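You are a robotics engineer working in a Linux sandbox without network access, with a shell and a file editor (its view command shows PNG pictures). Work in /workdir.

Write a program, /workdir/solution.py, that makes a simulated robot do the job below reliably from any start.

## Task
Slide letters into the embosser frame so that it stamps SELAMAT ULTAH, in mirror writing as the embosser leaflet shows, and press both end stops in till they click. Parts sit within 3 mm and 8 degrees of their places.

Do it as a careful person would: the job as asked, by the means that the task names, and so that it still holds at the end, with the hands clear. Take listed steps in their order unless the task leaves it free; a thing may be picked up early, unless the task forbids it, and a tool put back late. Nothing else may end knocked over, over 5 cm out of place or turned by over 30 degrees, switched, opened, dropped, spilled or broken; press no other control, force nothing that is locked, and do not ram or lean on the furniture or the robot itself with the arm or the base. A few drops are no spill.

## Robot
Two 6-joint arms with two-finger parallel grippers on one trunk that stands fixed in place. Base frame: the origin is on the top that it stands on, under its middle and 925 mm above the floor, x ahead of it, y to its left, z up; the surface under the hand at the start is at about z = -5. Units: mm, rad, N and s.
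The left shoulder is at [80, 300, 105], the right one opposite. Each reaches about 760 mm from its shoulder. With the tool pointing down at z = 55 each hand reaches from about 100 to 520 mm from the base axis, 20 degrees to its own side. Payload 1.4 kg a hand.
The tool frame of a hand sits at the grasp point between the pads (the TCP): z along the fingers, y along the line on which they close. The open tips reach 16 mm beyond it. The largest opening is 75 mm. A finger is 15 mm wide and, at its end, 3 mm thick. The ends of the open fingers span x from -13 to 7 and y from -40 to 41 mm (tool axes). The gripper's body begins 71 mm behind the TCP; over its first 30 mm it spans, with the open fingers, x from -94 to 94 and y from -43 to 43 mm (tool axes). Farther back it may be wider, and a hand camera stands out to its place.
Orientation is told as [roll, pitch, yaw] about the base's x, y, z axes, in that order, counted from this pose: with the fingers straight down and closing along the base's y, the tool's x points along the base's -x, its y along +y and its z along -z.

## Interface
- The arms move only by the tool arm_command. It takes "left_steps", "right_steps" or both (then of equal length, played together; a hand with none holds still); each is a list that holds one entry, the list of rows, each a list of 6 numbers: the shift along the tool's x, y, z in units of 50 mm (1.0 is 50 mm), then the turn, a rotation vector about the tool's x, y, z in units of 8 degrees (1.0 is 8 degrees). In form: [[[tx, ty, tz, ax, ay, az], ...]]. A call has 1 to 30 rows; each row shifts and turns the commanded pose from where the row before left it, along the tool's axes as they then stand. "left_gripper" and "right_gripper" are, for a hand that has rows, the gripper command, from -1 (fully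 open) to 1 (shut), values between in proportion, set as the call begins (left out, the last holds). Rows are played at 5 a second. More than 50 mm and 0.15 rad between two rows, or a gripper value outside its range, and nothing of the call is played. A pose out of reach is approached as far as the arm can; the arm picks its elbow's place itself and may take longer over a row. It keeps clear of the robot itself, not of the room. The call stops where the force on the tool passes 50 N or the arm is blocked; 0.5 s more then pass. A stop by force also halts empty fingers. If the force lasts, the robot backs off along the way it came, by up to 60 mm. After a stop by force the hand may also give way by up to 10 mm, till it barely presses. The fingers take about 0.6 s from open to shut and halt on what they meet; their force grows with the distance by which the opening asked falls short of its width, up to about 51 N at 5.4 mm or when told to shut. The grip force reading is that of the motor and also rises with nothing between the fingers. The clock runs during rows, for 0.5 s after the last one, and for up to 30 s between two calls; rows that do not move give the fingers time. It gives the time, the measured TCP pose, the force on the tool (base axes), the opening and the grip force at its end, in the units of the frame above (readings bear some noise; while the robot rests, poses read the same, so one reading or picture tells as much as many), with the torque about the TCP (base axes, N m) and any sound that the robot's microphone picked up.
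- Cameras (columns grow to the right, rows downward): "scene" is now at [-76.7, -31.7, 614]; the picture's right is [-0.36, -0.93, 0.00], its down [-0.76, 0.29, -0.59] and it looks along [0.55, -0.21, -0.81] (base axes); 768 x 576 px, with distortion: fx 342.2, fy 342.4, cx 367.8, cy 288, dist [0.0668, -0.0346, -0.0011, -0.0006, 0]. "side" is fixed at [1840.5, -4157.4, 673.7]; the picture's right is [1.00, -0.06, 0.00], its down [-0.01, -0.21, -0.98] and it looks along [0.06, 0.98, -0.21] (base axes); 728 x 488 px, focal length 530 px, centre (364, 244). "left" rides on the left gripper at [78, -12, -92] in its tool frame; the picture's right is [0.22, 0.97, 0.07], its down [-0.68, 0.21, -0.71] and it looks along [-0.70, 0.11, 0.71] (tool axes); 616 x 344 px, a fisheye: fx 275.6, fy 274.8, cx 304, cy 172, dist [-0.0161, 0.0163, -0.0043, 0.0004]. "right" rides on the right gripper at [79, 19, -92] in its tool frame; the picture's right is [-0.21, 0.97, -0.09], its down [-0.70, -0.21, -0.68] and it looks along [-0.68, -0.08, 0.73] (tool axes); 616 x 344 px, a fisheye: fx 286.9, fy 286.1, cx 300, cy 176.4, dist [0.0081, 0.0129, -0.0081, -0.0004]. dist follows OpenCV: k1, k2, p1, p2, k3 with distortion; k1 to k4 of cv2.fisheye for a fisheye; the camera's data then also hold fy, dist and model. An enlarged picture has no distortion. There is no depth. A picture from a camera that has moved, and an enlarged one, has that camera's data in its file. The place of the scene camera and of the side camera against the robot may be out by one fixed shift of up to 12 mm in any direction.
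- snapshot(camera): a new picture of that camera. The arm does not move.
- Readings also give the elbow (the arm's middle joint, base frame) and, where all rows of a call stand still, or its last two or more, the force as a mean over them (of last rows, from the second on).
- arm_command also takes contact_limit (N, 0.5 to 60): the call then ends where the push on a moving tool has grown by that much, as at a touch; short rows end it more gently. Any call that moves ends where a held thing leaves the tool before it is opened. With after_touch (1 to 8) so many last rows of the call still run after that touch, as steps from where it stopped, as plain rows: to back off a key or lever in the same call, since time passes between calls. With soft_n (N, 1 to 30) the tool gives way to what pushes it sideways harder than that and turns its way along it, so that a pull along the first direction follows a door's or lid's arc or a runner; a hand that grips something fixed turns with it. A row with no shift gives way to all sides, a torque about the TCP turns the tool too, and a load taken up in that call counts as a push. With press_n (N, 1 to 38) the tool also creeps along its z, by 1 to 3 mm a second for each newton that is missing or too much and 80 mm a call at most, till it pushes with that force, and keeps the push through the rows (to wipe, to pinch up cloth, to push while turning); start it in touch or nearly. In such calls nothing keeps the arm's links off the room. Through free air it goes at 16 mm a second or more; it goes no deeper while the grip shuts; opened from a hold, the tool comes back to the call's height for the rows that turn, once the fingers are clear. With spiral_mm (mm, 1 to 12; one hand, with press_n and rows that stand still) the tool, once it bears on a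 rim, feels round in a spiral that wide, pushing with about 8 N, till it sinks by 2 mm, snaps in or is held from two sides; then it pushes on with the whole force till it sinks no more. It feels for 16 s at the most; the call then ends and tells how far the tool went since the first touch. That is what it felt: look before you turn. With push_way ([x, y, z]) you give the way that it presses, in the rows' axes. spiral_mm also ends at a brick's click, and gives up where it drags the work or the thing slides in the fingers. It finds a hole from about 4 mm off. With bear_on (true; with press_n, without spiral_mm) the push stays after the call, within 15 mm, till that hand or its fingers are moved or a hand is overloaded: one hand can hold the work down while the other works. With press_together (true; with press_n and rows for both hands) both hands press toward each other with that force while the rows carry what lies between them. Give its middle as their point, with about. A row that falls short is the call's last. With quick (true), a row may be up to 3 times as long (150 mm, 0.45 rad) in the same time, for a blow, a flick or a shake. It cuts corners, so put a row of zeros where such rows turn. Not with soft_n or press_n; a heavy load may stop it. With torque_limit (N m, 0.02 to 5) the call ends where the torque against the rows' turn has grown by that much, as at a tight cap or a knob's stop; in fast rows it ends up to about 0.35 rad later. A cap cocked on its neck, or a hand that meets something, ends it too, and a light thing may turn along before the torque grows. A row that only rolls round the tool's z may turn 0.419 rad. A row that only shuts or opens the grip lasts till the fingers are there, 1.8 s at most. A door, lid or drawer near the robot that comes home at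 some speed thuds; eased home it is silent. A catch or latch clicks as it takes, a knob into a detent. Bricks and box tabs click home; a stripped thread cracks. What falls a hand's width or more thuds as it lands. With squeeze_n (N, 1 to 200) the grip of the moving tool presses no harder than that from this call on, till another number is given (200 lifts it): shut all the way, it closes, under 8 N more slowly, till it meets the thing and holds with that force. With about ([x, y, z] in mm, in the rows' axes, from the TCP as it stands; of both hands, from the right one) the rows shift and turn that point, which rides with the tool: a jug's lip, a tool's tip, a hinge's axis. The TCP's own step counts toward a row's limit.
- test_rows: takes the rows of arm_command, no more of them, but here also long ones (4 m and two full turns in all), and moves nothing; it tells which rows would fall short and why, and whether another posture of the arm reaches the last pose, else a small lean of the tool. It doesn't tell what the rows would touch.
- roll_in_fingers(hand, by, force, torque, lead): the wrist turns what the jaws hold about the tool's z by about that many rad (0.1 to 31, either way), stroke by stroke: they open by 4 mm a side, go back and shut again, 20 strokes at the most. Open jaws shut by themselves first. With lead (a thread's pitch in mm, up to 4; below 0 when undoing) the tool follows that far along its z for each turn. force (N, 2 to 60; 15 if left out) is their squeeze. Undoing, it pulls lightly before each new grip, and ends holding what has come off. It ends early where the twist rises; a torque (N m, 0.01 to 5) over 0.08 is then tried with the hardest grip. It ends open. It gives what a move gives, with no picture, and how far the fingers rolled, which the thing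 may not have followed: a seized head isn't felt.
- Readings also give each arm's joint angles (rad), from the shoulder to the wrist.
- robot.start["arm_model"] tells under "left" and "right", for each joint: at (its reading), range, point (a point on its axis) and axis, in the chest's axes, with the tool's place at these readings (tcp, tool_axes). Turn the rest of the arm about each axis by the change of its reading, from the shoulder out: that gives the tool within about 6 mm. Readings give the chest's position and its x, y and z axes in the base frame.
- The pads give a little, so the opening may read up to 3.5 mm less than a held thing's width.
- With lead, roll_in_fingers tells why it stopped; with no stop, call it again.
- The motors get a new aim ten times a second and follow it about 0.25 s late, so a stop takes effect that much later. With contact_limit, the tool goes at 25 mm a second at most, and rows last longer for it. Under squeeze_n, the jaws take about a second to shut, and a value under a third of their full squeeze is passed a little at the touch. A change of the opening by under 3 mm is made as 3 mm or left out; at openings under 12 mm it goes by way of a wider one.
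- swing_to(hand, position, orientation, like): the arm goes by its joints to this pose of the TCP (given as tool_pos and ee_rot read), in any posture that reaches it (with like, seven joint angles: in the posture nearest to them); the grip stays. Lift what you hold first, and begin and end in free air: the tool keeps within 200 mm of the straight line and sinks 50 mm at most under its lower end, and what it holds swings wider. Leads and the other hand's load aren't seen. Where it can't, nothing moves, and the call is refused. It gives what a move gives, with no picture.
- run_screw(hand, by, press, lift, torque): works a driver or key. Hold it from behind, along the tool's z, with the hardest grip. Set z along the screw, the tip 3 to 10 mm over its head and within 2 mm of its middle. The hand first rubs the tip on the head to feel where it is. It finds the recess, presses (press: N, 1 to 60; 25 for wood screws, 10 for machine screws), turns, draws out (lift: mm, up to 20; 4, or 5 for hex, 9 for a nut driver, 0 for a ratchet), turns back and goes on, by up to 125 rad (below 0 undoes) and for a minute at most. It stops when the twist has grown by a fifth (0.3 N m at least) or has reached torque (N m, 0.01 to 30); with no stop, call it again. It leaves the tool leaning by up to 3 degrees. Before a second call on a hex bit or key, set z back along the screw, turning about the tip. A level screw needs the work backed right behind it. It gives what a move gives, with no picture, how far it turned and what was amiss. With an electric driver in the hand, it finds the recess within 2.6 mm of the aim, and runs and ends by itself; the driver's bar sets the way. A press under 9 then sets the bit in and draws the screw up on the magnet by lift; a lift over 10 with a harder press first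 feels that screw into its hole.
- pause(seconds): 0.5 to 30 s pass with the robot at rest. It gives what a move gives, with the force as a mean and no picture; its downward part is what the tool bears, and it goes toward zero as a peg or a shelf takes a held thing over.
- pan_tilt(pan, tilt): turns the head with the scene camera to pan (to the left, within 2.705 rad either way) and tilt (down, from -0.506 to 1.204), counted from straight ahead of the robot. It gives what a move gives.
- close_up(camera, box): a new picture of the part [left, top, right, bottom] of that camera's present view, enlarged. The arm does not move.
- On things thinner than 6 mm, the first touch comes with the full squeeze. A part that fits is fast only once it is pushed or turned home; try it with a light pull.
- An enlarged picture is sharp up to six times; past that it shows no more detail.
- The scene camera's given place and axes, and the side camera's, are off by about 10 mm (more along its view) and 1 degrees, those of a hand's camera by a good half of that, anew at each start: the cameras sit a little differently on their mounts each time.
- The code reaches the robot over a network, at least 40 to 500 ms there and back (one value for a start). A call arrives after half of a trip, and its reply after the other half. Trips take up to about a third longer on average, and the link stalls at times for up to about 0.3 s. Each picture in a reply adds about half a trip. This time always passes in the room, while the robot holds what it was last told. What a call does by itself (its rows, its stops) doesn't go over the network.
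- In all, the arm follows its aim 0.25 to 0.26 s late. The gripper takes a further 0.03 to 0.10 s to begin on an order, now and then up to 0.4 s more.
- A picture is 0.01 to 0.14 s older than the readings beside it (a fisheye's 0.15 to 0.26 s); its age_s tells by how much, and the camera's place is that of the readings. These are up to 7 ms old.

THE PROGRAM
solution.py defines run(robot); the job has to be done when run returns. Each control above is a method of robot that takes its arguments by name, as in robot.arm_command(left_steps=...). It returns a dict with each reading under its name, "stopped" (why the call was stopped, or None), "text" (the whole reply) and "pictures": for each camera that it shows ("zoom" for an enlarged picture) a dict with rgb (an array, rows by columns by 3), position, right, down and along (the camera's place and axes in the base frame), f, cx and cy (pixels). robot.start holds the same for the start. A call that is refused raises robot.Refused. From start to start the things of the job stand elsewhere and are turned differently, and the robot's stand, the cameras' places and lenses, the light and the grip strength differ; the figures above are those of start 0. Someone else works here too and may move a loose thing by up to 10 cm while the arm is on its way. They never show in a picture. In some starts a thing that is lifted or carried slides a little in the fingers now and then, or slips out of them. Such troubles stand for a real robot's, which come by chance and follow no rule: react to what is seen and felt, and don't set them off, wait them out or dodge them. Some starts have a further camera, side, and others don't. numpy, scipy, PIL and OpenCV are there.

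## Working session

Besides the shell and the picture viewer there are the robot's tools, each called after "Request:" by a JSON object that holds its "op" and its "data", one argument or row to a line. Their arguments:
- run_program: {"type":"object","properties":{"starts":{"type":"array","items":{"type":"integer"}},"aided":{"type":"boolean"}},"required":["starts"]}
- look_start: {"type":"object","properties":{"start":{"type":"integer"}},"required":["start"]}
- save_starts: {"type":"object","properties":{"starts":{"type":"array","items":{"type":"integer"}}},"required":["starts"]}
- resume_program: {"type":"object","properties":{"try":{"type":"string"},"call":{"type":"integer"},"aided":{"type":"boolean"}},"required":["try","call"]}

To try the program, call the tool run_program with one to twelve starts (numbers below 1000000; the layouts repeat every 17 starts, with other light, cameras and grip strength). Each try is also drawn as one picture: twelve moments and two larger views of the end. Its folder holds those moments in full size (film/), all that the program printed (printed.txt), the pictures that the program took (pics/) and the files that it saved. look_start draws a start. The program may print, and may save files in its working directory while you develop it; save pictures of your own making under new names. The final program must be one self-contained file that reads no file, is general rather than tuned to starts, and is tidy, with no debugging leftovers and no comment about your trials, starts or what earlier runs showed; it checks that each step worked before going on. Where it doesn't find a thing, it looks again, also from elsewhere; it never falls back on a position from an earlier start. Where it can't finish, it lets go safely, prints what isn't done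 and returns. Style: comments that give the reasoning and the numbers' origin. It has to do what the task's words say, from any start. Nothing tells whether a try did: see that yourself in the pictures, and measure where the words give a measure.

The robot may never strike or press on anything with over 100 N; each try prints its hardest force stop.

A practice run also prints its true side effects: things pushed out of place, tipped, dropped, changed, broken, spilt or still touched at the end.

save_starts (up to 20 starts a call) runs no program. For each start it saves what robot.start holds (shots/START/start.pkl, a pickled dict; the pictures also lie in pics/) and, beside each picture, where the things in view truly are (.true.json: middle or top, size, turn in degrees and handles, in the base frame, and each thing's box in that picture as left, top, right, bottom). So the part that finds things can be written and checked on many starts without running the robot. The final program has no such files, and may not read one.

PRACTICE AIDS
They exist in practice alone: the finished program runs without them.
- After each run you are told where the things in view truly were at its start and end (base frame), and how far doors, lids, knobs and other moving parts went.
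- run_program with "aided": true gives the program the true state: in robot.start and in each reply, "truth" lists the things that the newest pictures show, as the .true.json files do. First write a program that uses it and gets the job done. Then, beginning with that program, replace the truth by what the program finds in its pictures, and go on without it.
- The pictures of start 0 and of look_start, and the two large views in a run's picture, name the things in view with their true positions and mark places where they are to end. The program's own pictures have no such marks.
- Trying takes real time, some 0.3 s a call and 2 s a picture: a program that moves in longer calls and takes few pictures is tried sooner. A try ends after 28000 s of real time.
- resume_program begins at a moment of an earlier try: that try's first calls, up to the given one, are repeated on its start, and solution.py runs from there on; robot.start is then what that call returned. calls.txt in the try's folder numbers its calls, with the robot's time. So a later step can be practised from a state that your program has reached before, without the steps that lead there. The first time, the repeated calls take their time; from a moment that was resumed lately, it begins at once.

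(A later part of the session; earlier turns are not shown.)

```bash
cd /workdir; cat dev/src/p0_head.py dev/src/p1_geometry.py dev/src/p3_arm.py
```

```text
"""Sets SELAMAT ULTAH in the embosser frame and presses both end stops in.

The leaflet says "drop in at the left, slide to the right": S E L A M A T and an end stop in
the far channel, then U L T A H and an end stop in the near one. The letters are mirrored, so
the first of a word ends at the right, and their heads point away from the robot.

The arms are read some degrees and up to a centimetre wrong, while a part has half a
millimetre of play in its pocket, and the scene camera may hang metres away. So all is done
with the hand cameras: they are calibrated on their own fingers and on the board, and every
grasp and insertion is steered by what one picture shows of fingers, part and frame together.

Lengths are in mm and angles in rad. A pose is a 4 x 4 matrix, or a stack of them.
"""
import copy
import itertools
from collections import Counter, namedtuple

import cv2
import numpy as np
from scipy.spatial import ConvexHull
from scipy.spatial.transform import Rotation


# ---------------------------------------------------------------------------------------------
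# Poses
# ---------------------------------------------------------------------------------------------

DEG = np.pi / 180
X, Y, Z = 0, 1, 2


def shift(x=0.0, y=0.0, z=0.0):
    offset = np.stack(np.broadcast_arrays(x, y, z), -1)
    pose = np.tile(np.eye(4), offset.shape[:-1] + (1, 1))
    pose[..., :3, 3] = offset
    return pose


def turn(axis, angle):
    pose = np.tile(np.eye(4), np.shape(angle) + (1, 1))
    i, j = (axis + 1) % 3, (axis + 2) % 3
    pose[..., i, i] = pose[..., j, j] = np.cos(angle)
    pose[..., j, i] = np.sin(angle)
    pose[..., i, j] = -np.sin(angle)
    return pose


def inv(pose):
    return np.linalg.inv(pose)


def place_of(pose):
    return pose[..., :3, 3]


def apply(pose, points):
    """Points (n x 3, or a single one) carried by a pose, or by each pose of a stack."""
    points = np.asarray(points, float)
    turned = points @ np.swapaxes(pose[..., :3, :3], -1, -2)
    return turned + (pose[..., None, :3, 3] if pose.ndim > 2 and points.ndim > 1 else place_of(pose))


def from_step(step):
    """The pose for a step of six numbers: a shift, then a rotation vector."""
    pose = shift(*step[:3])
    pose[:3, :3] = Rotation.from_rotvec(step[3:]).as_matrix()
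    return pose


def to_step(pose):
    return np.r_[place_of(pose), Rotation.from_matrix(pose[:3, :3]).as_rotvec()]


def yaw_of(pose):
    return np.arctan2(pose[..., Y, X], pose[..., X, X])


def length(vectors):
    return np.linalg.norm(vectors, axis=-1)


def unit(vectors):
    return vectors / np.maximum(length(vectors), 1e-9)[..., None]


def grid(*axes):
    """All combinations of the given values, as one flat array for each axis."""
    return [values.ravel() for values in np.meshgrid(*axes, indexing="ij")]


FINGERS_DOWN = turn(Y, np.pi)


# ---------------------------------------------------------------------------------------------
# Shapes
#
# The sizes are the set's nominal ones, measured in close-ups. A real set is larger or smaller
# by one factor across and another in height; both are measured when the job begins.
# ---------------------------------------------------------------------------------------------

ROWS = ("SELAMAT", "ULTAH")     # far channel, near channel
STOP = "stop"
BLANK = "tile"                  # a tile whose letter hasn't been seen
SAME_HALF_TURNED = ("S", "H", STOP)

# A part's axes: x along the channel, y toward the letter's head, z up from the middle of its foot.
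TILE_BODY = np.array([20.0, 19.0, 19.0])
TILE_FOOT = np.array([20.0, 26.0, 2.8])     # runs under the channel's lips
FOOT_CHAMFER = 1.7
LETTER_SIZE = np.array([11.3, 13.7])        # between the middles of the outer strokes
STROKE_RADIUS = 1.1
LETTER_TOP = 22.0
STOP_BODY = np.array([22.4, 26.0, 18.5])

# The strokes as they read unmirrored, in a unit square. F and K are spare tiles of the set,
# listed so that they aren't taken for an E or an A.
STROKES = {
    "S": [[(1, .85), (.75, 1), (.25, 1), (0, .82), (0, .65), (.25, .53), (.75, .47), (1, .35),
           (1, .18), (.75, 0), (.25, 0), (0, .15)]],
    "E": [[(1, 1), (0, 1), (0, 0), (1, 0)], [(0, .5), (.8, .5)]],
    "L": [[(0, 1), (0, 0), (1, 0)]],
    "A": [[(0, 0), (.5, 1), (1, 0)], [(.18, .35), (.82, .35)]],
    "M": [[(0, 0), (0, 1), (.5, .35), (1, 1), (1, 0)]],
    "T": [[(0, 1), (1, 1)], [(.5, 1), (.5, 0)]],
    "U": [[(0, 1), (0, .2), (.25, 0), (.75, 0), (1, .2), (1, 1)]],
    "H": [[(0, 0), (0, 1)], [(1, 0), (1, 1)], [(0, .5), (1, .5)]],
    "F": [[(1, 1), (0, 1), (0, 0)], [(0, .5), (.8, .5)]],
    "K": [[(0, 0), (0, 1)], [(1, 1), (0, .45)], [(.3, .6), (1, 0)]],
}

# The frame's axes are those of the parts in it, from the middle of its underside.
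FRAME_TOP = 20.0
CHANNEL_DEPTH = 7.0
ROW_Y = (23.0, -23.0)
ROW_START = (-80.75, -60.55)    # the pocket's left wall
ROW_END = (84.1, 64.1)          # the channel's closed end
POCKET = np.array([23.4, 27.0])
SLOT_WIDTH = 20.2               # between the lips
RAIL_HALF = np.array([92.0, 19.0])
FRAME_HALF = np.array([96.0, 46.0])
HOLDER_HALF = np.array([111.0, 61.0])       # round the blocks that hold the frame's corners
HOLDER_TOP = 8.0

# The board, in the frame's axes. A white line runs round it.
BOARD_Y = 30.0
BOARD_HALF = np.array([380.0, 165.0])
BORDER_HALF = np.array([366.0, 150.6])
BOARD_THICKNESS = 13.0
LEAFLET_LEAN = 0.47             # it stands behind the board and recedes by this much for each mm of height

# Sections through a finger in tool axes: z, x of the back and front edge, y of the inner and
# outer face counted from half the opening.
FINGER = ((16.0, -4.9, 6.7, -0.4, 2.3), (-11.9, -29.3, 7.7, 0.45, 6.7), (-55.0, -67.3, 8.6, 3.0, 24.0))
FINGERTIPS = np.array([0.0, 0.0, 16.0])
PAD_MIDDLE = np.array([-0.5, 0.0, 12.0])    # of the patch that holds a part

# Materials, numbered by how bright they are in a picture's red channel.
DARK, BACKGROUND, TEAL, WHITE = -1, 0, 0.25, 1


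def prism(corners, low, high):
    return np.array([(x, y, z) for x, y in corners for z in (low, high)], float)


def rectangle(half_x, half_y):
    """Its corners, anticlockwise."""
    return np.array([(-half_x, -half_y), (half_x, -half_y), (half_x, half_y), (-half_x, half_y)])


def sample_lines(lines, spacing):
    """Points spread along straight lines, and the lines' direction at each."""
    points, directions = [], []
    for a, b in lines:
        count = max(1, int(length(b - a) / spacing))
        points += [a + (b - a) * (k + 0.5) / count for k in range(count)]
        directions += [unit(b - a)] * count
    return np.array(points), np.array(directions)


class Solid:
    """A union of convex pieces, each given as a material and its corners."""

    def __init__(self, pieces, spacing=1.2, creases=True):
        self.pieces, self.creases, self.planes = pieces, creases, []
        self.corners = np.vstack([corners for _, corners in pieces])
        lines = []
        for _, corners in pieces:
            planes = ConvexHull(corners).equations
            planes = planes[np.unique(planes.round(4) + 0.0, axis=0, return_index=True)[1]]
            on_plane = np.abs(corners @ planes[:, :3].T + planes[:, 3]) < 1e-3
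            # Lines under 1.6 mm only stand for the round ends of strokes.
            lines += [(corners[i], corners[j]) for i, j in itertools.combinations(range(len(corners)), 2)
                      if (on_plane[i] & on_plane[j]).sum() >= 2 and length(corners[i] - corners[j]) > 1.6]
            self.planes.append(planes)
        self.points, self.directions = sample_lines(lines, spacing)

    def above(self, height):
        """The same solid, with only those of its edges whose z is greater than this."""
        upper, kept = copy.copy(self), self.points[:, Z] > height
        upper.points, upper.directions = self.points[kept], self.directions[kept]
        return upper

    def _cast(self, eye, rays):
        """For each ray the distance, material and normal of what it meets first."""
        distance = np.full(len(rays), np.inf)
        material = np.full(len(rays), BACKGROUND, float)
        normal = np.zeros((len(rays), 3))
        for planes, (piece_material, _) in zip(self.planes, self.pieces):
            slope = rays @ planes[:, :3].T
            slope[np.abs(slope) < 1e-12] = 1e-12
            crossing = -(planes[:, :3] @ eye + planes[:, 3]) / slope
            entries = np.where(slope < 0, crossing, -np.inf)
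            entry = entries.max(1)
            hit = (entry < np.where(slope > 0, crossing, np.inf).min(1)) & (entry > 0) & (entry < distance)
            distance[hit], material[hit] = entry[hit], piece_material
            normal[hit] = planes[entries.argmax(1)[hit], :3]
        return distance, material, normal

    def edges(self, eye):
        """The edge points seen from eye: place, direction, a way across, and whether that way is
        the brighter side (1), the darker (-1) or may be either (0)."""
        rays = self.points - eye
        distance = length(rays)
        across = np.cross(unit(rays), self.directions)
        broadside = length(across) > 0.25
        across = unit(across)
        # A ray just to each side of a point tells whether it is hidden, and what the edge parts.
        (far_a, a, normal_a), (far_b, b, normal_b) = (
            self._cast(eye, unit(rays + side * across)) for side in (0.05, -0.05))
        crease = ((normal_a * normal_b).sum(1) < 0.5) & (a != DARK) & self.creases
        seen = (np.abs(np.minimum(far_a, far_b) - distance) < 0.4) & ((a != b) | crease) & broadside
        brighter = np.where(np.abs(a - b) > 1.5, np.sign(a - b), 0)
        return self.points[seen], self.directions[seen], across[seen], brighter[seen]


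class Outline:
    """Level closed loops with the brighter side on their left."""

    def __init__(self, loops, spacing):
        lines = [line for loop in loops for line in zip(loop, np.roll(loop, -1, 0))]
        self.points, self.directions = sample_lines(lines, spacing)

    def edges(self, _eye):
        return self.points, self.directions, np.cross([0, 0, 1], self.directions), np.ones(len(self.points))


def letter_lines(letter):
    return [(np.array(line) - 0.5) * LETTER_SIZE * [-1, 1] for line in STROKES.get(letter, [])]


def body_of(kind):
    return STOP_BODY if kind == STOP else TILE_BODY


def part_solid(kind, scale):
    body = body_of(kind)
    if kind == STOP:
        return Solid([(TEAL, prism(rectangle(*body[:2] / 2), 0, body[Z]) * scale)])
    half_x, half_y = TILE_FOOT[:2] / 2
    foot = np.vstack([rectangle(half_x, half_y - FOOT_CHAMFER), rectangle(half_x - FOOT_CHAMFER, half_y)])
    pieces = [(WHITE, prism(rectangle(*body[:2] / 2), TILE_FOOT[Z], body[Z])),
              (WHITE, prism(foot, 0, TILE_FOOT[Z]))]
    for line in letter_lines(kind):
        for a, b in zip(line, line[1:]):
            along = unit(b - a) * STROKE_RADIUS
            across = np.array([-along[1], along[0]])
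            stroke = [end + out * beyond * along + side * across for end, out in ((a, -1), (b, 1))
                      for beyond, side in ((0, 1), (0, -1), (0.9, 0.5), (0.9, -0.5))]
            pieces.append((DARK, prism(stroke, body[Z], LETTER_TOP)))
    return Solid([(material, corners * scale) for material, corners in pieces])


def fingers_solid(gap):
    pieces = []
    for side in (-1, 1):
        sections = [[(x, side * (gap / 2 + y), z) for x in (back, front) for y in (inner, outer)]
                    for z, back, front, inner, outer in FINGER]
        pieces += [(DARK, np.array(low + high)) for low, high in zip(sections, sections[1:])]
    return Solid(pieces, creases=False)


def frame_outline(scale):
    """The edges of the frame's bright top: round each rail, and round its pocket and slot."""
    loops = []
    for y, start, end in zip(ROW_Y, ROW_START, ROW_END):
        lips = start + POCKET[X]
        # The lips begin with a step of 1.4 mm and a lead-in of 2.9 mm.
        side = np.array([(start, POCKET[Y] / 2), (lips, POCKET[Y] / 2), (lips, POCKET[Y] / 2 - 1.4),
                         (lips + 2.9, SLOT_WIDTH / 2), (end, SLOT_WIDTH / 2)])
        loops += [loop + [0, y] for loop in (rectangle(*RAIL_HALF), np.vstack([side, side[::-1] * [1, -1]]))]
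    return Outline([np.c_[loop, np.full(len(loop), FRAME_TOP)] * scale for loop in loops], 2.0)


def border_outline(scale):
    return Outline([np.c_[rectangle(*BORDER_HALF) + [0, BOARD_Y], np.zeros(4)] * scale], 4.0)


# ---------------------------------------------------------------------------------------------
# The arms
# ---------------------------------------------------------------------------------------------

# Link sizes from the robot's arm_model. Joints are counted here as: heading of the arm's plane,
# shoulder, elbow, wrist pitch, wrist swing out of that plane, roll; alike for both arms.
SHOULDER_OUT, SHOULDER_Z = 20.0, 105.0
UPPER_ARM, FOREARM, FOREARM_CRANK, WRIST_LINK = 264.0, 252.2, 0.2404, 74.1
WRIST_TO_TCP = np.array([44.0, 0.0, 166.2])
# Its ranges, less the 5 degrees that the robot keeps from their ends and 2 more for the
# friction allowance. The elbow also stays 0.25 rad short of straight.
JOINT_LOW = np.array([-1.9, -1.41, 0.49, -1.41, -1.41, -1.94])
JOINT_HIGH = np.array([1.9, 1.94, 2.93, 1.425, 1.41, 1.94])
# A link comes to rest about this far short of its command, from either side. Part of that is
# play in the gears, which the motors' readings don't show. Both are measured with a hand camera.
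DEAD_BAND = np.array([0.0075, 0.011, 0.008, 0.007, 0.009, 0.009])
PLAY = np.array([0.003, 0.0013, 0.0008, 0.0013, 0.0015, 0.0013])
FULL_GAP = 75.0
ROW_SHIFT, ROW_TURN, MAX_ROWS = 50.0, 8 * DEG, 30       # arm_command's units and limit


class Trouble(Exception):
    """A step didn't come out as it should."""


class Arm:
    """One arm with its gripper and camera. Poses are true ones, as far as they are calibrated."""

    def __init__(self, robot, name):
        self.robot, self.name = robot, name
        start = robot.start
        self.base = np.r_[start["arm_model"][name]["point"][0][:2], SHOULDER_Z]
        self.errors = np.zeros(12)      # of the six joints' zeros, the base's place, and three joints' sag
        self.dead_band, self.bias = DEAD_BAND.copy(), np.zeros(6)
        self.lens, self.board_colour = start["pictures"][name], None
        self.joints = self._reading(start)
        self._take(start)
        camera = shift(*self.lens["position"])
        axes = np.array([self.lens[key] for key in ("right", "down", "along")]).T
        camera[:3, :3] = Rotation.from_matrix(axes).as_matrix()
        self.mount = inv(self.read_pose(self.joints)) @ camera
        self.command, self.command_known = self.joints, False

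    def _reading(self, reply):
        pose = shift(*reply[self.name + "_tool_pos"])
        pose[:3, :3] = Rotation.from_euler("xyz", reply[self.name + "_ee_rot"]).as_matrix()
        return self.solve(pose @ FINGERS_DOWN)

    def _take(self, reply):
        reading = self._reading(reply)
        self.joints = np.clip(self.joints, reading - PLAY, reading + PLAY)
        self.gap, self.reply = reply[self.name + "_finger_gap"], reply

    # Kinematics

    def read_pose(self, joints):
        """The tool's pose as the robot reckons it."""
        heading, shoulder, elbow, pitch, swing, roll = np.moveaxis(joints, -1, 0)
        return (shift(*self.base) @ turn(Z, heading) @ shift(SHOULDER_OUT) @ turn(Y, shoulder)
                @ shift(z=UPPER_ARM) @ turn(Y, elbow - FOREARM_CRANK) @ shift(z=FOREARM)
                @ turn(Y, pitch + FOREARM_CRANK) @ shift(z=WRIST_LINK) @ turn(X, swing) @ turn(Z, roll)
                @ shift(*WRIST_TO_TCP))

    def solve(self, pose):
        """The inverse of read_pose, with the elbow up. Out of reach, the elbow comes out straight."""
        x, y, z = np.moveaxis(apply(pose, -WRIST_TO_TCP) - self.base, -1, 0)
        heading = np.arctan2(y, x)
        axes = turn(Z, -heading) @ pose
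        swing = -np.arcsin(np.clip(axes[..., Y, Z], -1, 1))
        lean = np.arctan2(axes[..., X, Z], axes[..., Z, Z]) % (2 * np.pi)
        out = np.hypot(x, y) - SHOULDER_OUT - WRIST_LINK * np.sin(lean)
        up = z - WRIST_LINK * np.cos(lean)
        bend = np.arccos(np.clip((out ** 2 + up ** 2 - UPPER_ARM ** 2 - FOREARM ** 2)
                                 / (2 * UPPER_ARM * FOREARM), -1, 1))
        shoulder = np.arctan2(out, up) - np.arctan2(FOREARM * np.sin(bend), UPPER_ARM + FOREARM * np.cos(bend))
        elbow = bend + FOREARM_CRANK
        roll = yaw_of(turn(X, -swing) @ turn(Y, -lean) @ axes)
        return np.stack([heading, shoulder, elbow, lean - shoulder - elbow, swing, roll], -1)

    def _bent(self, joints, errors):
        """How far the joints truly stand from their readings. Shoulder, elbow and wrist sag with
        the lever of what they carry, here in metres."""
        _, shoulder, elbow, pitch, _, _ = np.moveaxis(joints, -1, 0)
        hand = 0.13 * np.sin(shoulder + elbow + pitch)
        forearm = FOREARM / 1000 * (np.sin(shoulder + elbow - FOREARM_CRANK) - 1)
        upper_arm = UPPER_ARM / 1000 * np.sin(shoulder)
        bent = np.zeros_like(joints) + errors[:6]
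        bent[..., 1:4] += errors[9:] * np.stack([upper_arm + forearm + hand, forearm + hand, hand], -1)
        return bent

    def true_pose(self, joints, errors=None):
        errors = self.errors if errors is None else errors
        return shift(*errors[6:9]) @ self.read_pose(joints + self._bent(joints, errors))

    def joints_for(self, pose):
        true = self.solve(shift(*-self.errors[6:9]) @ pose)
        joints = true - self._bent(true - self._bent(true, self.errors), self.errors)
        joints[..., 2] = np.where(true[..., 2] < JOINT_LOW[2], np.minimum(true, joints)[..., 2], joints[..., 2])
        return joints

    def leeway(self, pose):
        """How far the joint nearest to its end is from it at this pose; below 0 it is out of reach."""
        joints = self.joints_for(pose)
        return np.minimum(joints - JOINT_LOW, JOINT_HIGH - joints).min(-1)

    @property
    def tool(self):
        return self.true_pose(self.joints)

    # Motion

    def _play(self, commands, **options):
        """Commands these joint values, one a row. Raises Trouble if the robot doesn't follow."""
        poses = self.read_pose(np.array([self.command, *commands]))
        units = np.repeat([ROW_SHIFT, ROW_TURN], 3)
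        rows = []
        for before, after in zip(poses, poses[1:]):
            for left in range(int(length((to_step(inv(before) @ after) / units).reshape(2, 3)).max()) + 1, 0, -1):
                step = to_step(inv(before) @ after) / left
                rows.append((step / units).tolist())
                before = before @ from_step(step)
        for first in range(0, len(rows), MAX_ROWS):
            self._take(self.robot.arm_command(**{self.name + "_steps": [rows[first:first + MAX_ROWS]]}, **options))
            if self.reply["stopped"] or "out of reach" in self.reply["text"]:
                self.command, self.command_known = self.joints, False
                raise Trouble(f"the {self.name} arm stopped: {self.reply['stopped'] or 'out of reach'}")
        self.command = commands[-1]

    def follow(self, path, rest=1, free=True, **options):
        """Takes the joints through a path, each commanded ahead by its dead band so that it
        arrives. Rows of rest let it settle, as a picture is up to 0.26 s old. How a move through
        free air ends is used to aim the next one better."""
        ahead = np.clip(np.diff([self.joints, *path], axis=0) / 0.001, -1, 1)
        commands = list(np.array(path) + ahead * self.dead_band + self.bias)
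        # The play is taken up from the side on which each joint was last.
        for joints in path:
            self.joints = np.where(np.abs(joints - path[-1]) > 0.01, joints, self.joints)
        self._play(commands + commands[-1:] * rest, **options)
        if free:
            short = np.clip(path[-1] - self.joints, -0.008, 0.008)
            self.bias = np.clip(self.bias + 0.25 * short, -0.03, 0.03)
            self.dead_band = np.clip(self.dead_band + 0.08 * short * ahead[-1], 0.3 * DEAD_BAND, 2.5 * DEAD_BAND)

    def move(self, *poses, speed=100.0, **options):
        """Moves the tool in straight lines through these poses, at speed mm/s."""
        path = []
        for before, after in zip((self.tool, *poses), poses):
            step = to_step(inv(before) @ after)
            count = int(max(length(step[:3]), 100 * length(step[3:])) / (speed / 5)) + 1
            path += [self.joints_for(before @ from_step(step * (k + 1) / count)) for k in range(count)]
        self.follow(list(np.clip(path, JOINT_LOW, JOINT_HIGH)), **options)

    def settle(self, pose, across, height):
        """Moves to a pose, and again until the fingertips are within these tolerances (mm) of it:
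        the joints stick and slip, so that each move ends a millimetre or two off."""
        for _ in range(8):
            self.move(pose)
            off = apply(self.tool, FINGERTIPS) - apply(pose, FINGERTIPS)
            if length(off[:2]) < across and abs(off[Z]) < height:
                return
        if length(off) > 5:
            raise Trouble(f"the {self.name} hand stays {length(off):.0f} mm off its aim")

    def find_command(self):
        """Rows count from the commanded pose, which no reading tells at the start or after a stop.
        A swing to where the tool already is sets it."""
        if not self.command_known:
            joints = self.joints
            self._take(self.robot.swing_to(
                hand=self.name, position=self.reply[self.name + "_tool_pos"],
                orientation=self.reply[self.name + "_ee_rot"], like=self.reply[self.name + "_joint angles"]))
            self.command, self.command_known = joints, True

    def set_gap(self, gap):
        if abs(gap - self.gap) > 3:
            self._play([self.command], **{self.name + "_gripper": float(np.clip(1 - 2 * gap / FULL_GAP, -1, 1))})

    # The camera

    def look(self, point, spread):
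        """A picture of about spread rad to each side of a point given in tool axes."""
        ray = unit(apply(inv(self.mount), point))
        middle = unit(ray[:2]) * np.arccos(ray[Z]) * self.lens["f"] + [self.lens["cx"], self.lens["cy"]]
        size = np.array(self.lens["rgb"].shape[1::-1])
        # The enlargement is square whatever the box, so a low box will do, also at the view's rim.
        half = np.array([spread * self.lens["f"], 8])
        middle = np.clip(middle, half, size - half)
        reply = self.robot.close_up(camera=self.name, box=np.r_[middle - half, middle + half].round(1).tolist())
        return Picture(reply["pictures"]["zoom"], self)

    def look_at(self, point, width):
        """A picture about width mm across, of a point given in base axes."""
        distance = length(point - place_of(self.tool @ self.mount))
        return self.look(apply(inv(self.tool), point), np.arctan(width / 2 / distance))

    def look_around(self):
        """A wide picture of what lies under the camera and the fingers."""
        return self.look(place_of(self.mount) + [-25, 0, 100], 0.72)

    def calibrate_mount(self):
        """The camera sits up to a centimetre from its given place; its view of the fingers tells where."""
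        picture = self.look([0, 0, -10], 0.6)
        # Toward their roots the fingers differ from the model.
        fingers, given = fingers_solid(self.gap).above(-48), inv(self.mount)
        doubt = [8, 8, 8, 0.004, 0.004, 0.004]
        tries = [fit(picture, fingers, shift(x, y) @ given, None, doubt, 6.0)
                 for x, y in itertools.product((-6, 0, 6), repeat=2)]
        pose, share = max(tries, key=lambda found: found[1])
        if share > 0.5:
            self.mount = inv(pose)
        return share > 0.5
```

```bash
cd /workdir; cat dev/src/p2_picture.py dev/src/p4_board.py
```

```text
# ---------------------------------------------------------------------------------------------
# Pictures, and fitting shapes to their edges
# ---------------------------------------------------------------------------------------------

class Picture:
    """An enlarged, and so undistorted, picture of a hand camera."""

    def __init__(self, data, arm):
        self.rgb = cv2.GaussianBlur(np.asarray(data["rgb"], np.float32), (0, 0), 0.7)
        self.focal, self.centre = data["f"], np.array([data["cx"], data["cy"]])
        self.size = np.array(self.rgb.shape[1::-1])
        self.arm, self.joints, self.gap = arm, arm.joints, arm.gap
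        self.correction = np.zeros(6)       # what the board shows of the camera's pose beyond the readings

    @property
    def tool(self):
        return self.arm.true_pose(self.joints) @ from_step(self.correction)

    @property
    def camera(self):
        return self.tool @ self.arm.mount

    def pixels(self, points):
        """Where points given in the camera's axes appear."""
        return points[..., :2] / np.maximum(points[..., 2:], 1.0) * self.focal + self.centre

    def rays(self, pixels):
        return np.concatenate([(pixels - self.centre) / self.focal, np.ones_like(pixels[..., :1])], -1)

    def on_level(self, pixels, height):
        """Where the rays through these pixels meet a level plane."""
        camera = self.camera
        rays = self.rays(np.asarray(pixels, float)) @ camera[:3, :3].T
        return place_of(camera) + rays * (height - camera[Z, 3]) / np.minimum(rays[..., 2:], -1e-3)

    def inside(self, pixels, margin=2):
        return ((pixels >= margin) & (pixels < self.size - 1 - margin)).all(-1)

    def colours(self, points, hidden):
        """The colours at a table of points (base axes), and whether the picture shows each."""
        points = apply(inv(self.camera), points)
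        pixels = self.pixels(points)
        return read(self.rgb, pixels), self.inside(pixels) & (points[..., Z] > 20) & (read(hidden, pixels) == 0)

    def cover(self, things, margin, only=None):
        """A mask of what the (solid, pose in the camera's axes) pairs hide, wider by margin pixels;
        if a material is given, only of their pieces of that."""
        mask = np.zeros(self.rgb.shape[:2], np.uint8)
        for solid, pose in things:
            for material, corners in solid.pieces:
                points = apply(pose, corners)
                if points[:, Z].max() > 20 and only in (None, material):
                    hull = cv2.convexHull(self.pixels(points).round().astype(np.int32))
                    cv2.fillConvexPoly(mask, hull, 1)
                    cv2.polylines(mask, [hull], True, 1, 1 + 2 * int(margin))
        return mask

    def behind_hand(self):
        """A mask of the fingers, wider by 1 mm at their tips, and of the gripper's body."""
        tool = inv(self.arm.mount)
        mask = self.cover([(fingers_solid(self.gap), tool)], 1 + self.focal / 130)
        columns, rows = np.meshgrid(np.arange(self.size[0]), np.arange(self.size[1]))
        rays = self.rays(np.dstack([columns, rows]).astype(float)) @ tool[:3, :3]
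        # From the camera, the body hides all that is more than 72 degrees off the tool's z.
        mask[-rays[..., X] > 3 * rays[..., Z]] = 1
        return mask


def read(image, pixels):
    """An image's values between its pixels."""
    pixels = np.atleast_2d(pixels).astype(np.float32)
    table = pixels if pixels.ndim == 3 else pixels[:, None]
    values = cv2.remap(image, table[..., 0], table[..., 1], cv2.INTER_LINEAR, borderMode=cv2.BORDER_REPLICATE)
    return values if pixels.ndim == 3 else values[:, 0]


class Edges:
    """The edge points of a shape at a pose (in the camera's axes) that a picture should show."""

    def __init__(self, picture, shape, pose, hidden=None):
        points, directions, across, brighter = shape.edges(place_of(inv(pose)))
        pixels = picture.pixels(apply(pose, points))
        seen = picture.inside(pixels) & (apply(pose, points)[:, Z] > 20)
        if hidden is not None and seen.any():
            seen &= read(hidden, pixels) == 0
        self.picture, self.points, self.pixels, self.brighter = picture, points[seen], pixels[seen], brighter[seen]
        along, across = (picture.pixels(apply(pose, self.points + 0.1 * way[seen])) - self.pixels
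                         for way in (directions, across))
        self.along = unit(along)
        self.normals = self.along[:, ::-1] * [-1, 1]
        self.normals *= np.sign((across * self.normals).sum(1))[:, None]
        self.found, self.weights = self.pixels, np.zeros(len(self.points))

    def search(self, reach, ridge=None):
        """Looks across each edge, up to reach pixels off, for the strongest step of colour or,
        with a ridge image, for its crest."""
        if not len(self.points):
            return self
        step = float(np.clip(reach / 12, 0.5, 1.0))
        offsets = np.arange(-int(reach / step) - 2, int(reach / step) + 3) * step
        line = self.pixels[:, None] + offsets[:, None] * self.normals[:, None]
        image = self.picture.rgb if ridge is None else ridge
        values = np.mean([read(image, line + side * self.along[:, None]) for side in (-1.5, 0, 1.5)], 0)
        if ridge is None:
            slope = (values[:, 2:] - values[:, :-2]) / (2 * step)
            strength = length(slope) * (slope[..., 0] * self.brighter[:, None] >= 0)
        else:
            strength = values[:, 1:-1]
        before, here, after = strength[:, :-2], strength[:, 1:-1], strength[:, 2:]
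        peaks = here * (here > before) * (here >= after)
        best = np.arange(len(peaks)), (peaks * np.exp(-(offsets[2:-2] / reach) ** 2)).argmax(1)
        between = 0.5 * (before - after) / np.minimum(before - 2 * here + after, -1e-6)
        offset = offsets[2:-2][best[1]] + step * np.clip(between[best], -0.5, 0.5)
        self.found = self.pixels + offset[:, None] * self.normals
        # Grain makes slopes of 1 or 2 grey levels a pixel; from 8 on an edge is sure.
        self.weights = np.minimum(peaks[best] / 8, 1)
        return self

    def misses(self, pose):
        """How far across its edge each point was found from where this pose puts it, in pixels."""
        return ((self.found - self.picture.pixels(apply(pose, self.points))) * self.normals).sum(1)

    def slopes(self, pose_for, count):
        """How the points move across their edges with each of count numbers that set the pose."""
        now = self.misses(pose_for(np.zeros(count)))
        return np.stack([(now - self.misses(pose_for(1e-4 * way))) / 1e-4 for way in np.eye(count)], 1)

    def share(self, pose, within):
        """The share of the points that were found within so many pixels of where the pose puts them."""
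        hits = (np.abs(self.misses(pose)) < within) & (self.weights > 0.25)
        return hits.mean() if len(hits) >= 20 else 0.0


def robust(misses, width):
    """Weights that fade for points that have caught a wrong edge."""
    return 1 / (1 + (misses / width) ** 2) ** 2


def fit(picture, shape, pose, hidden, doubt, reach, axes=None):
    """Moves a shape from a guessed pose (camera's axes) onto the picture's edges.

    doubt is how wrong the guess may be along and about the given axes, or else the shape's own.
    reach is how far off, in mm, its edges are looked for at first. Returns the pose and the share
    of the edge points that agree with it.
    """
    doubt = np.asarray(doubt, float)
    per_mm = picture.focal / max(pose[Z, 3], 60.0)
    axes = pose if axes is None else axes
    guess, total = inv(axes) @ pose, np.zeros(6)

    def pose_for(change):
        return axes @ from_step(total + change) @ guess

    last = max(1.5, 0.4 * per_mm)
    for width in np.r_[np.geomspace(max(reach * per_mm, last), last, 5), last]:
        edges = Edges(picture, shape, pose, hidden).search(width)
        if len(edges.points) < 20:
            return pose, 0.0
        misses, slopes = edges.misses(pose), edges.slopes(pose_for, 6)
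        change = np.zeros(6)
        for narrowing in (1, 2, 3, 3):
            # Neighbouring points err together, so each counts as if it were off by the search's width.
            weights = edges.weights * robust(misses - slopes @ change, width / narrowing) * (2 / width) ** 2
            change = np.linalg.solve(slopes.T @ (slopes * weights[:, None]) + np.diag(doubt ** -2),
                                     slopes.T @ (weights * misses) - total / doubt ** 2)
        pose = pose_for(change)
        total += change
    return pose, edges.share(pose, 0.6 * last)


# ---------------------------------------------------------------------------------------------
# The board and the frame, on which the arms are calibrated
# ---------------------------------------------------------------------------------------------

def tints(rgb, board_colour):
    """How much redder and bluer than the board colours are, as logarithms of their ratios to
    green. Shade, exposure and a camera's colour cast change these little."""
    ratios = np.log((rgb + 4) / (board_colour + 4))
    return ratios[..., 0] - ratios[..., 1], ratios[..., 2] - ratios[..., 1]


def is_blue(rgb, board_colour):
    red, blue = tints(rgb, board_colour)
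    return (red - blue < 0.25) & (red > -0.22)


def is_pink(rgb, board_colour):
    red, blue = tints(rgb, board_colour)
    return (red > 0.3) & (red + blue > 0.05)


def is_teal(rgb, board_colour):
    red, blue = tints(rgb, board_colour)
    return (red < -0.1) & (red + 0.5 * blue < -0.28)


def white_lines(picture):
    """How far thin bright lines on the board's blue stand out, at each pixel."""
    ground = cv2.morphologyEx(picture.rgb, cv2.MORPH_OPEN, np.ones((11, 11)))
    ridge = cv2.GaussianBlur((picture.rgb - ground)[..., 0], (0, 0), 1.0)
    return np.clip(ridge - 15, 0, None) * is_blue(ground, picture.arm.board_colour)


def level_table(x, y, z):
    """Points on a level grid, with a row for each x and a column for each y."""
    return np.dstack(np.broadcast_arrays(x[:, None], y[None], z))


class Board:
    """Where the board, the frame and the leaflet are, and how large the set is."""

    # x, y, z and yaw of the frame's seat; size across and in height; the frame's play in its seat.
    DOUBT = np.array([100, 100, 8, 0.3, 0.08, 0.12, 0.7, 0.7, 0.005])
    # The task gives 2 to 6 degrees and some millimetres for all errors of an arm together.
    ARM_DOUBT = np.array([0.015, 0.03, 0.03, 0.05, 0.04, 0.05, 12, 8, 5, 0.05, 0.05, 0.05])
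    PICTURE_DOUBT = np.repeat([1.0, 0.005], 3)

    def __init__(self, pictures, arms):
        for arm in arms:
            colours = np.vstack([picture.rgb[picture.behind_hand() == 0][::20]
                                 for picture in pictures if picture.arm is arm])
            bluish = colours[(colours[:, 2] > colours[:, 0]) & (colours[:, 2] > 30)]
            if len(bluish) < 0.05 * len(colours):
                raise Trouble("the board isn't in view")
            arm.board_colour = np.median(bluish, 0)
        values = self._calibrate(pictures, arms, self._guess_place(pictures))
        self.seat, self.frame = self._poses(values)
        self.scale = values[[4, 4, 5]]
        self.middle = self.seat @ shift(y=BOARD_Y * self.scale[Y])
        self.half = BOARD_HALF * self.scale[X]
        self.top = self.seat[Z, 3]
        self.table = self.top - BOARD_THICKNESS * self.scale[Z]
        self.leaflet = self._find_leaflet(pictures)
        self.outline = frame_outline(self.scale)
        self.holder = Solid([(WHITE, prism(rectangle(*half), 0, top) * self.scale)
                             for half, top in ((FRAME_HALF, FRAME_TOP), (HOLDER_HALF, HOLDER_TOP))])
        self.solids = {kind: part_solid(kind, self.scale) for kind in (*STROKES, STOP, BLANK)}

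    @staticmethod
    def _guess_place(pictures):
        """The frame is the large pink patch with blue all round it."""
        points = level_table(np.arange(100.0, 620, 5), np.arange(-500.0, 501, 5), FRAME_TOP)
        pink, blue, seen = np.zeros((3, *points.shape[:2]))
        for picture in pictures:
            colours, shown = picture.colours(points, picture.behind_hand())
            pink += shown * is_pink(colours, picture.arm.board_colour)
            blue += shown * is_blue(colours, picture.arm.board_colour)
            seen += shown
        pink, blue = (cv2.blur(count / np.maximum(seen, 1), cells)
                      for count, cells in ((pink, (34, 16)), (blue, (60, 44))))
        best = np.unravel_index((pink * blue).argmax(), pink.shape)
        if pink[best] < 0.3 or blue[best] < 0.3:
            raise Trouble("the embosser frame isn't in view")
        return points[best][:2]

    @staticmethod
    def _poses(values):
        seat = shift(*values[:3]) @ turn(Z, values[3])
        return seat, seat @ shift(*values[6:8]) @ turn(Z, values[8])

    def _calibrate(self, pictures, arms, place):
        """Fits the board, the arms' errors and a small correction for each picture, all at once, to
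        the white line and the frame's outline in all pictures. The frame faces the robot."""
        shapes = border_outline(np.ones(3)), frame_outline(np.ones(3))
        doubt = np.r_[self.DOUBT, np.tile(self.ARM_DOUBT, len(arms)), np.tile(self.PICTURE_DOUBT, len(pictures))]
        guess = np.r_[place, 5.0, -np.pi / 2, 1.0, 1.0, np.zeros(len(doubt) - 6)]
        values = guess.copy()
        views = [(picture, picture.behind_hand(), (white_lines(picture), None),
                  np.r_[:9, 9 + 12 * arms.index(picture.arm) + np.r_[:12], 9 + 12 * len(arms) + 6 * k + np.r_[:6]])
                 for k, picture in enumerate(pictures)]
        for reach in (130, 90, 60, 40, 25, 25, 16, 10, 6, 4, 2.5, 2):
            terms = []
            for picture, hidden, ridges, own in views:
                # The frame has many edges side by side, so it is left out until the line is close.
                for which in range(2 if reach <= 25 else 1):
                    def pose_for(change):
                        now = values[own] + change
                        tool = picture.arm.true_pose(picture.joints, now[9:21]) @ from_step(now[21:])
                        return inv(tool @ picture.arm.mount) @ self._poses(now)[which] @ np.diag([*now[[4, 4, 5]], 1])

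                    edges = Edges(picture, shapes[which], pose_for(0), hidden).search(reach, ridges[which])
                    if len(edges.points):
                        terms.append((own, edges.weights, edges.misses(pose_for(0)), edges.slopes(pose_for, len(own))))
            step = np.zeros(len(values))
            for narrowing in (1, 1.5, 2, 3):
                matrix, vector = np.diag(doubt ** -2), (guess - values) / doubt ** 2
                for own, found, misses, slopes in terms:
                    weights = found * robust(misses - slopes @ step[own], reach / narrowing) / reach ** 2
                    matrix[np.ix_(own, own)] += slopes.T @ (slopes * weights[:, None])
                    vector[own] += slopes.T @ (weights * misses)
                step = np.linalg.solve(matrix, vector)
            values += step
        if not terms or np.concatenate([(found > 0.25) & (np.abs(off) < 1) for _, found, off, _ in terms]).mean() < 0.55:
            raise Trouble("the board and the frame don't fit the pictures")
        for picture, _, _, own in views:
            picture.arm.errors, picture.correction = values[own[9:21]], values[own[21:]]
        return values[:9]

    def _find_leaflet(self, pictures):
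        """The pose of the leaflet's face. Its foot shows as a thin dark line behind the board."""
        edge = self.middle @ shift(0, self.half[Y], self.table - self.top)
        gaps, skews = np.arange(0.0, 110), np.arange(-6, 6.1, 0.5) * DEG
        points = level_table(np.arange(-150.0, 151, 6), gaps, 0.0)
        dark, seen = np.zeros((2, len(skews), len(gaps)))
        for picture in pictures:
            hidden = picture.behind_hand()
            for k, skew in enumerate(skews):
                colours, shown = picture.colours(apply(edge @ turn(Z, skew), points), hidden)
                line = cv2.morphologyEx(np.log(colours[..., 0] + 4), cv2.MORPH_BLACKHAT, np.ones((1, 15))) > 0.3
                dark[k] += (shown & line & ~is_blue(colours, picture.arm.board_colour)).sum(0)
                seen[k] += shown.sum(0)
        share = dark / (seen + 10) * (gaps > 12)
        skew, gap = np.unravel_index(share.argmax(), share.shape)
        # Where no such line shows, it is safest to take the leaflet to be close behind the board.
        foot = turn(Z, skews[skew]) @ shift(y=gaps[gap] - 4) if share.max() > 0.2 else shift(y=12)
        return edge @ foot @ turn(X, -np.arctan(LEAFLET_LEAN * self.scale[Y] / self.scale[Z]))

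    def beyond_edge(self, points):
        """How far outside the board points lie; below 0 they are over it."""
        return (np.abs(apply(inv(self.middle), points)[..., :2]) - self.half).max(-1)

    def floor(self, point):
        return self.top if self.beyond_edge(point) < 0 else self.table

    def in_channel(self, row, x):
        """The pose, in the frame's axes, of a part that stands in a channel at this nominal x."""
        return shift(*np.array([x, ROW_Y[row], FRAME_TOP - CHANNEL_DEPTH]) * self.scale)
```

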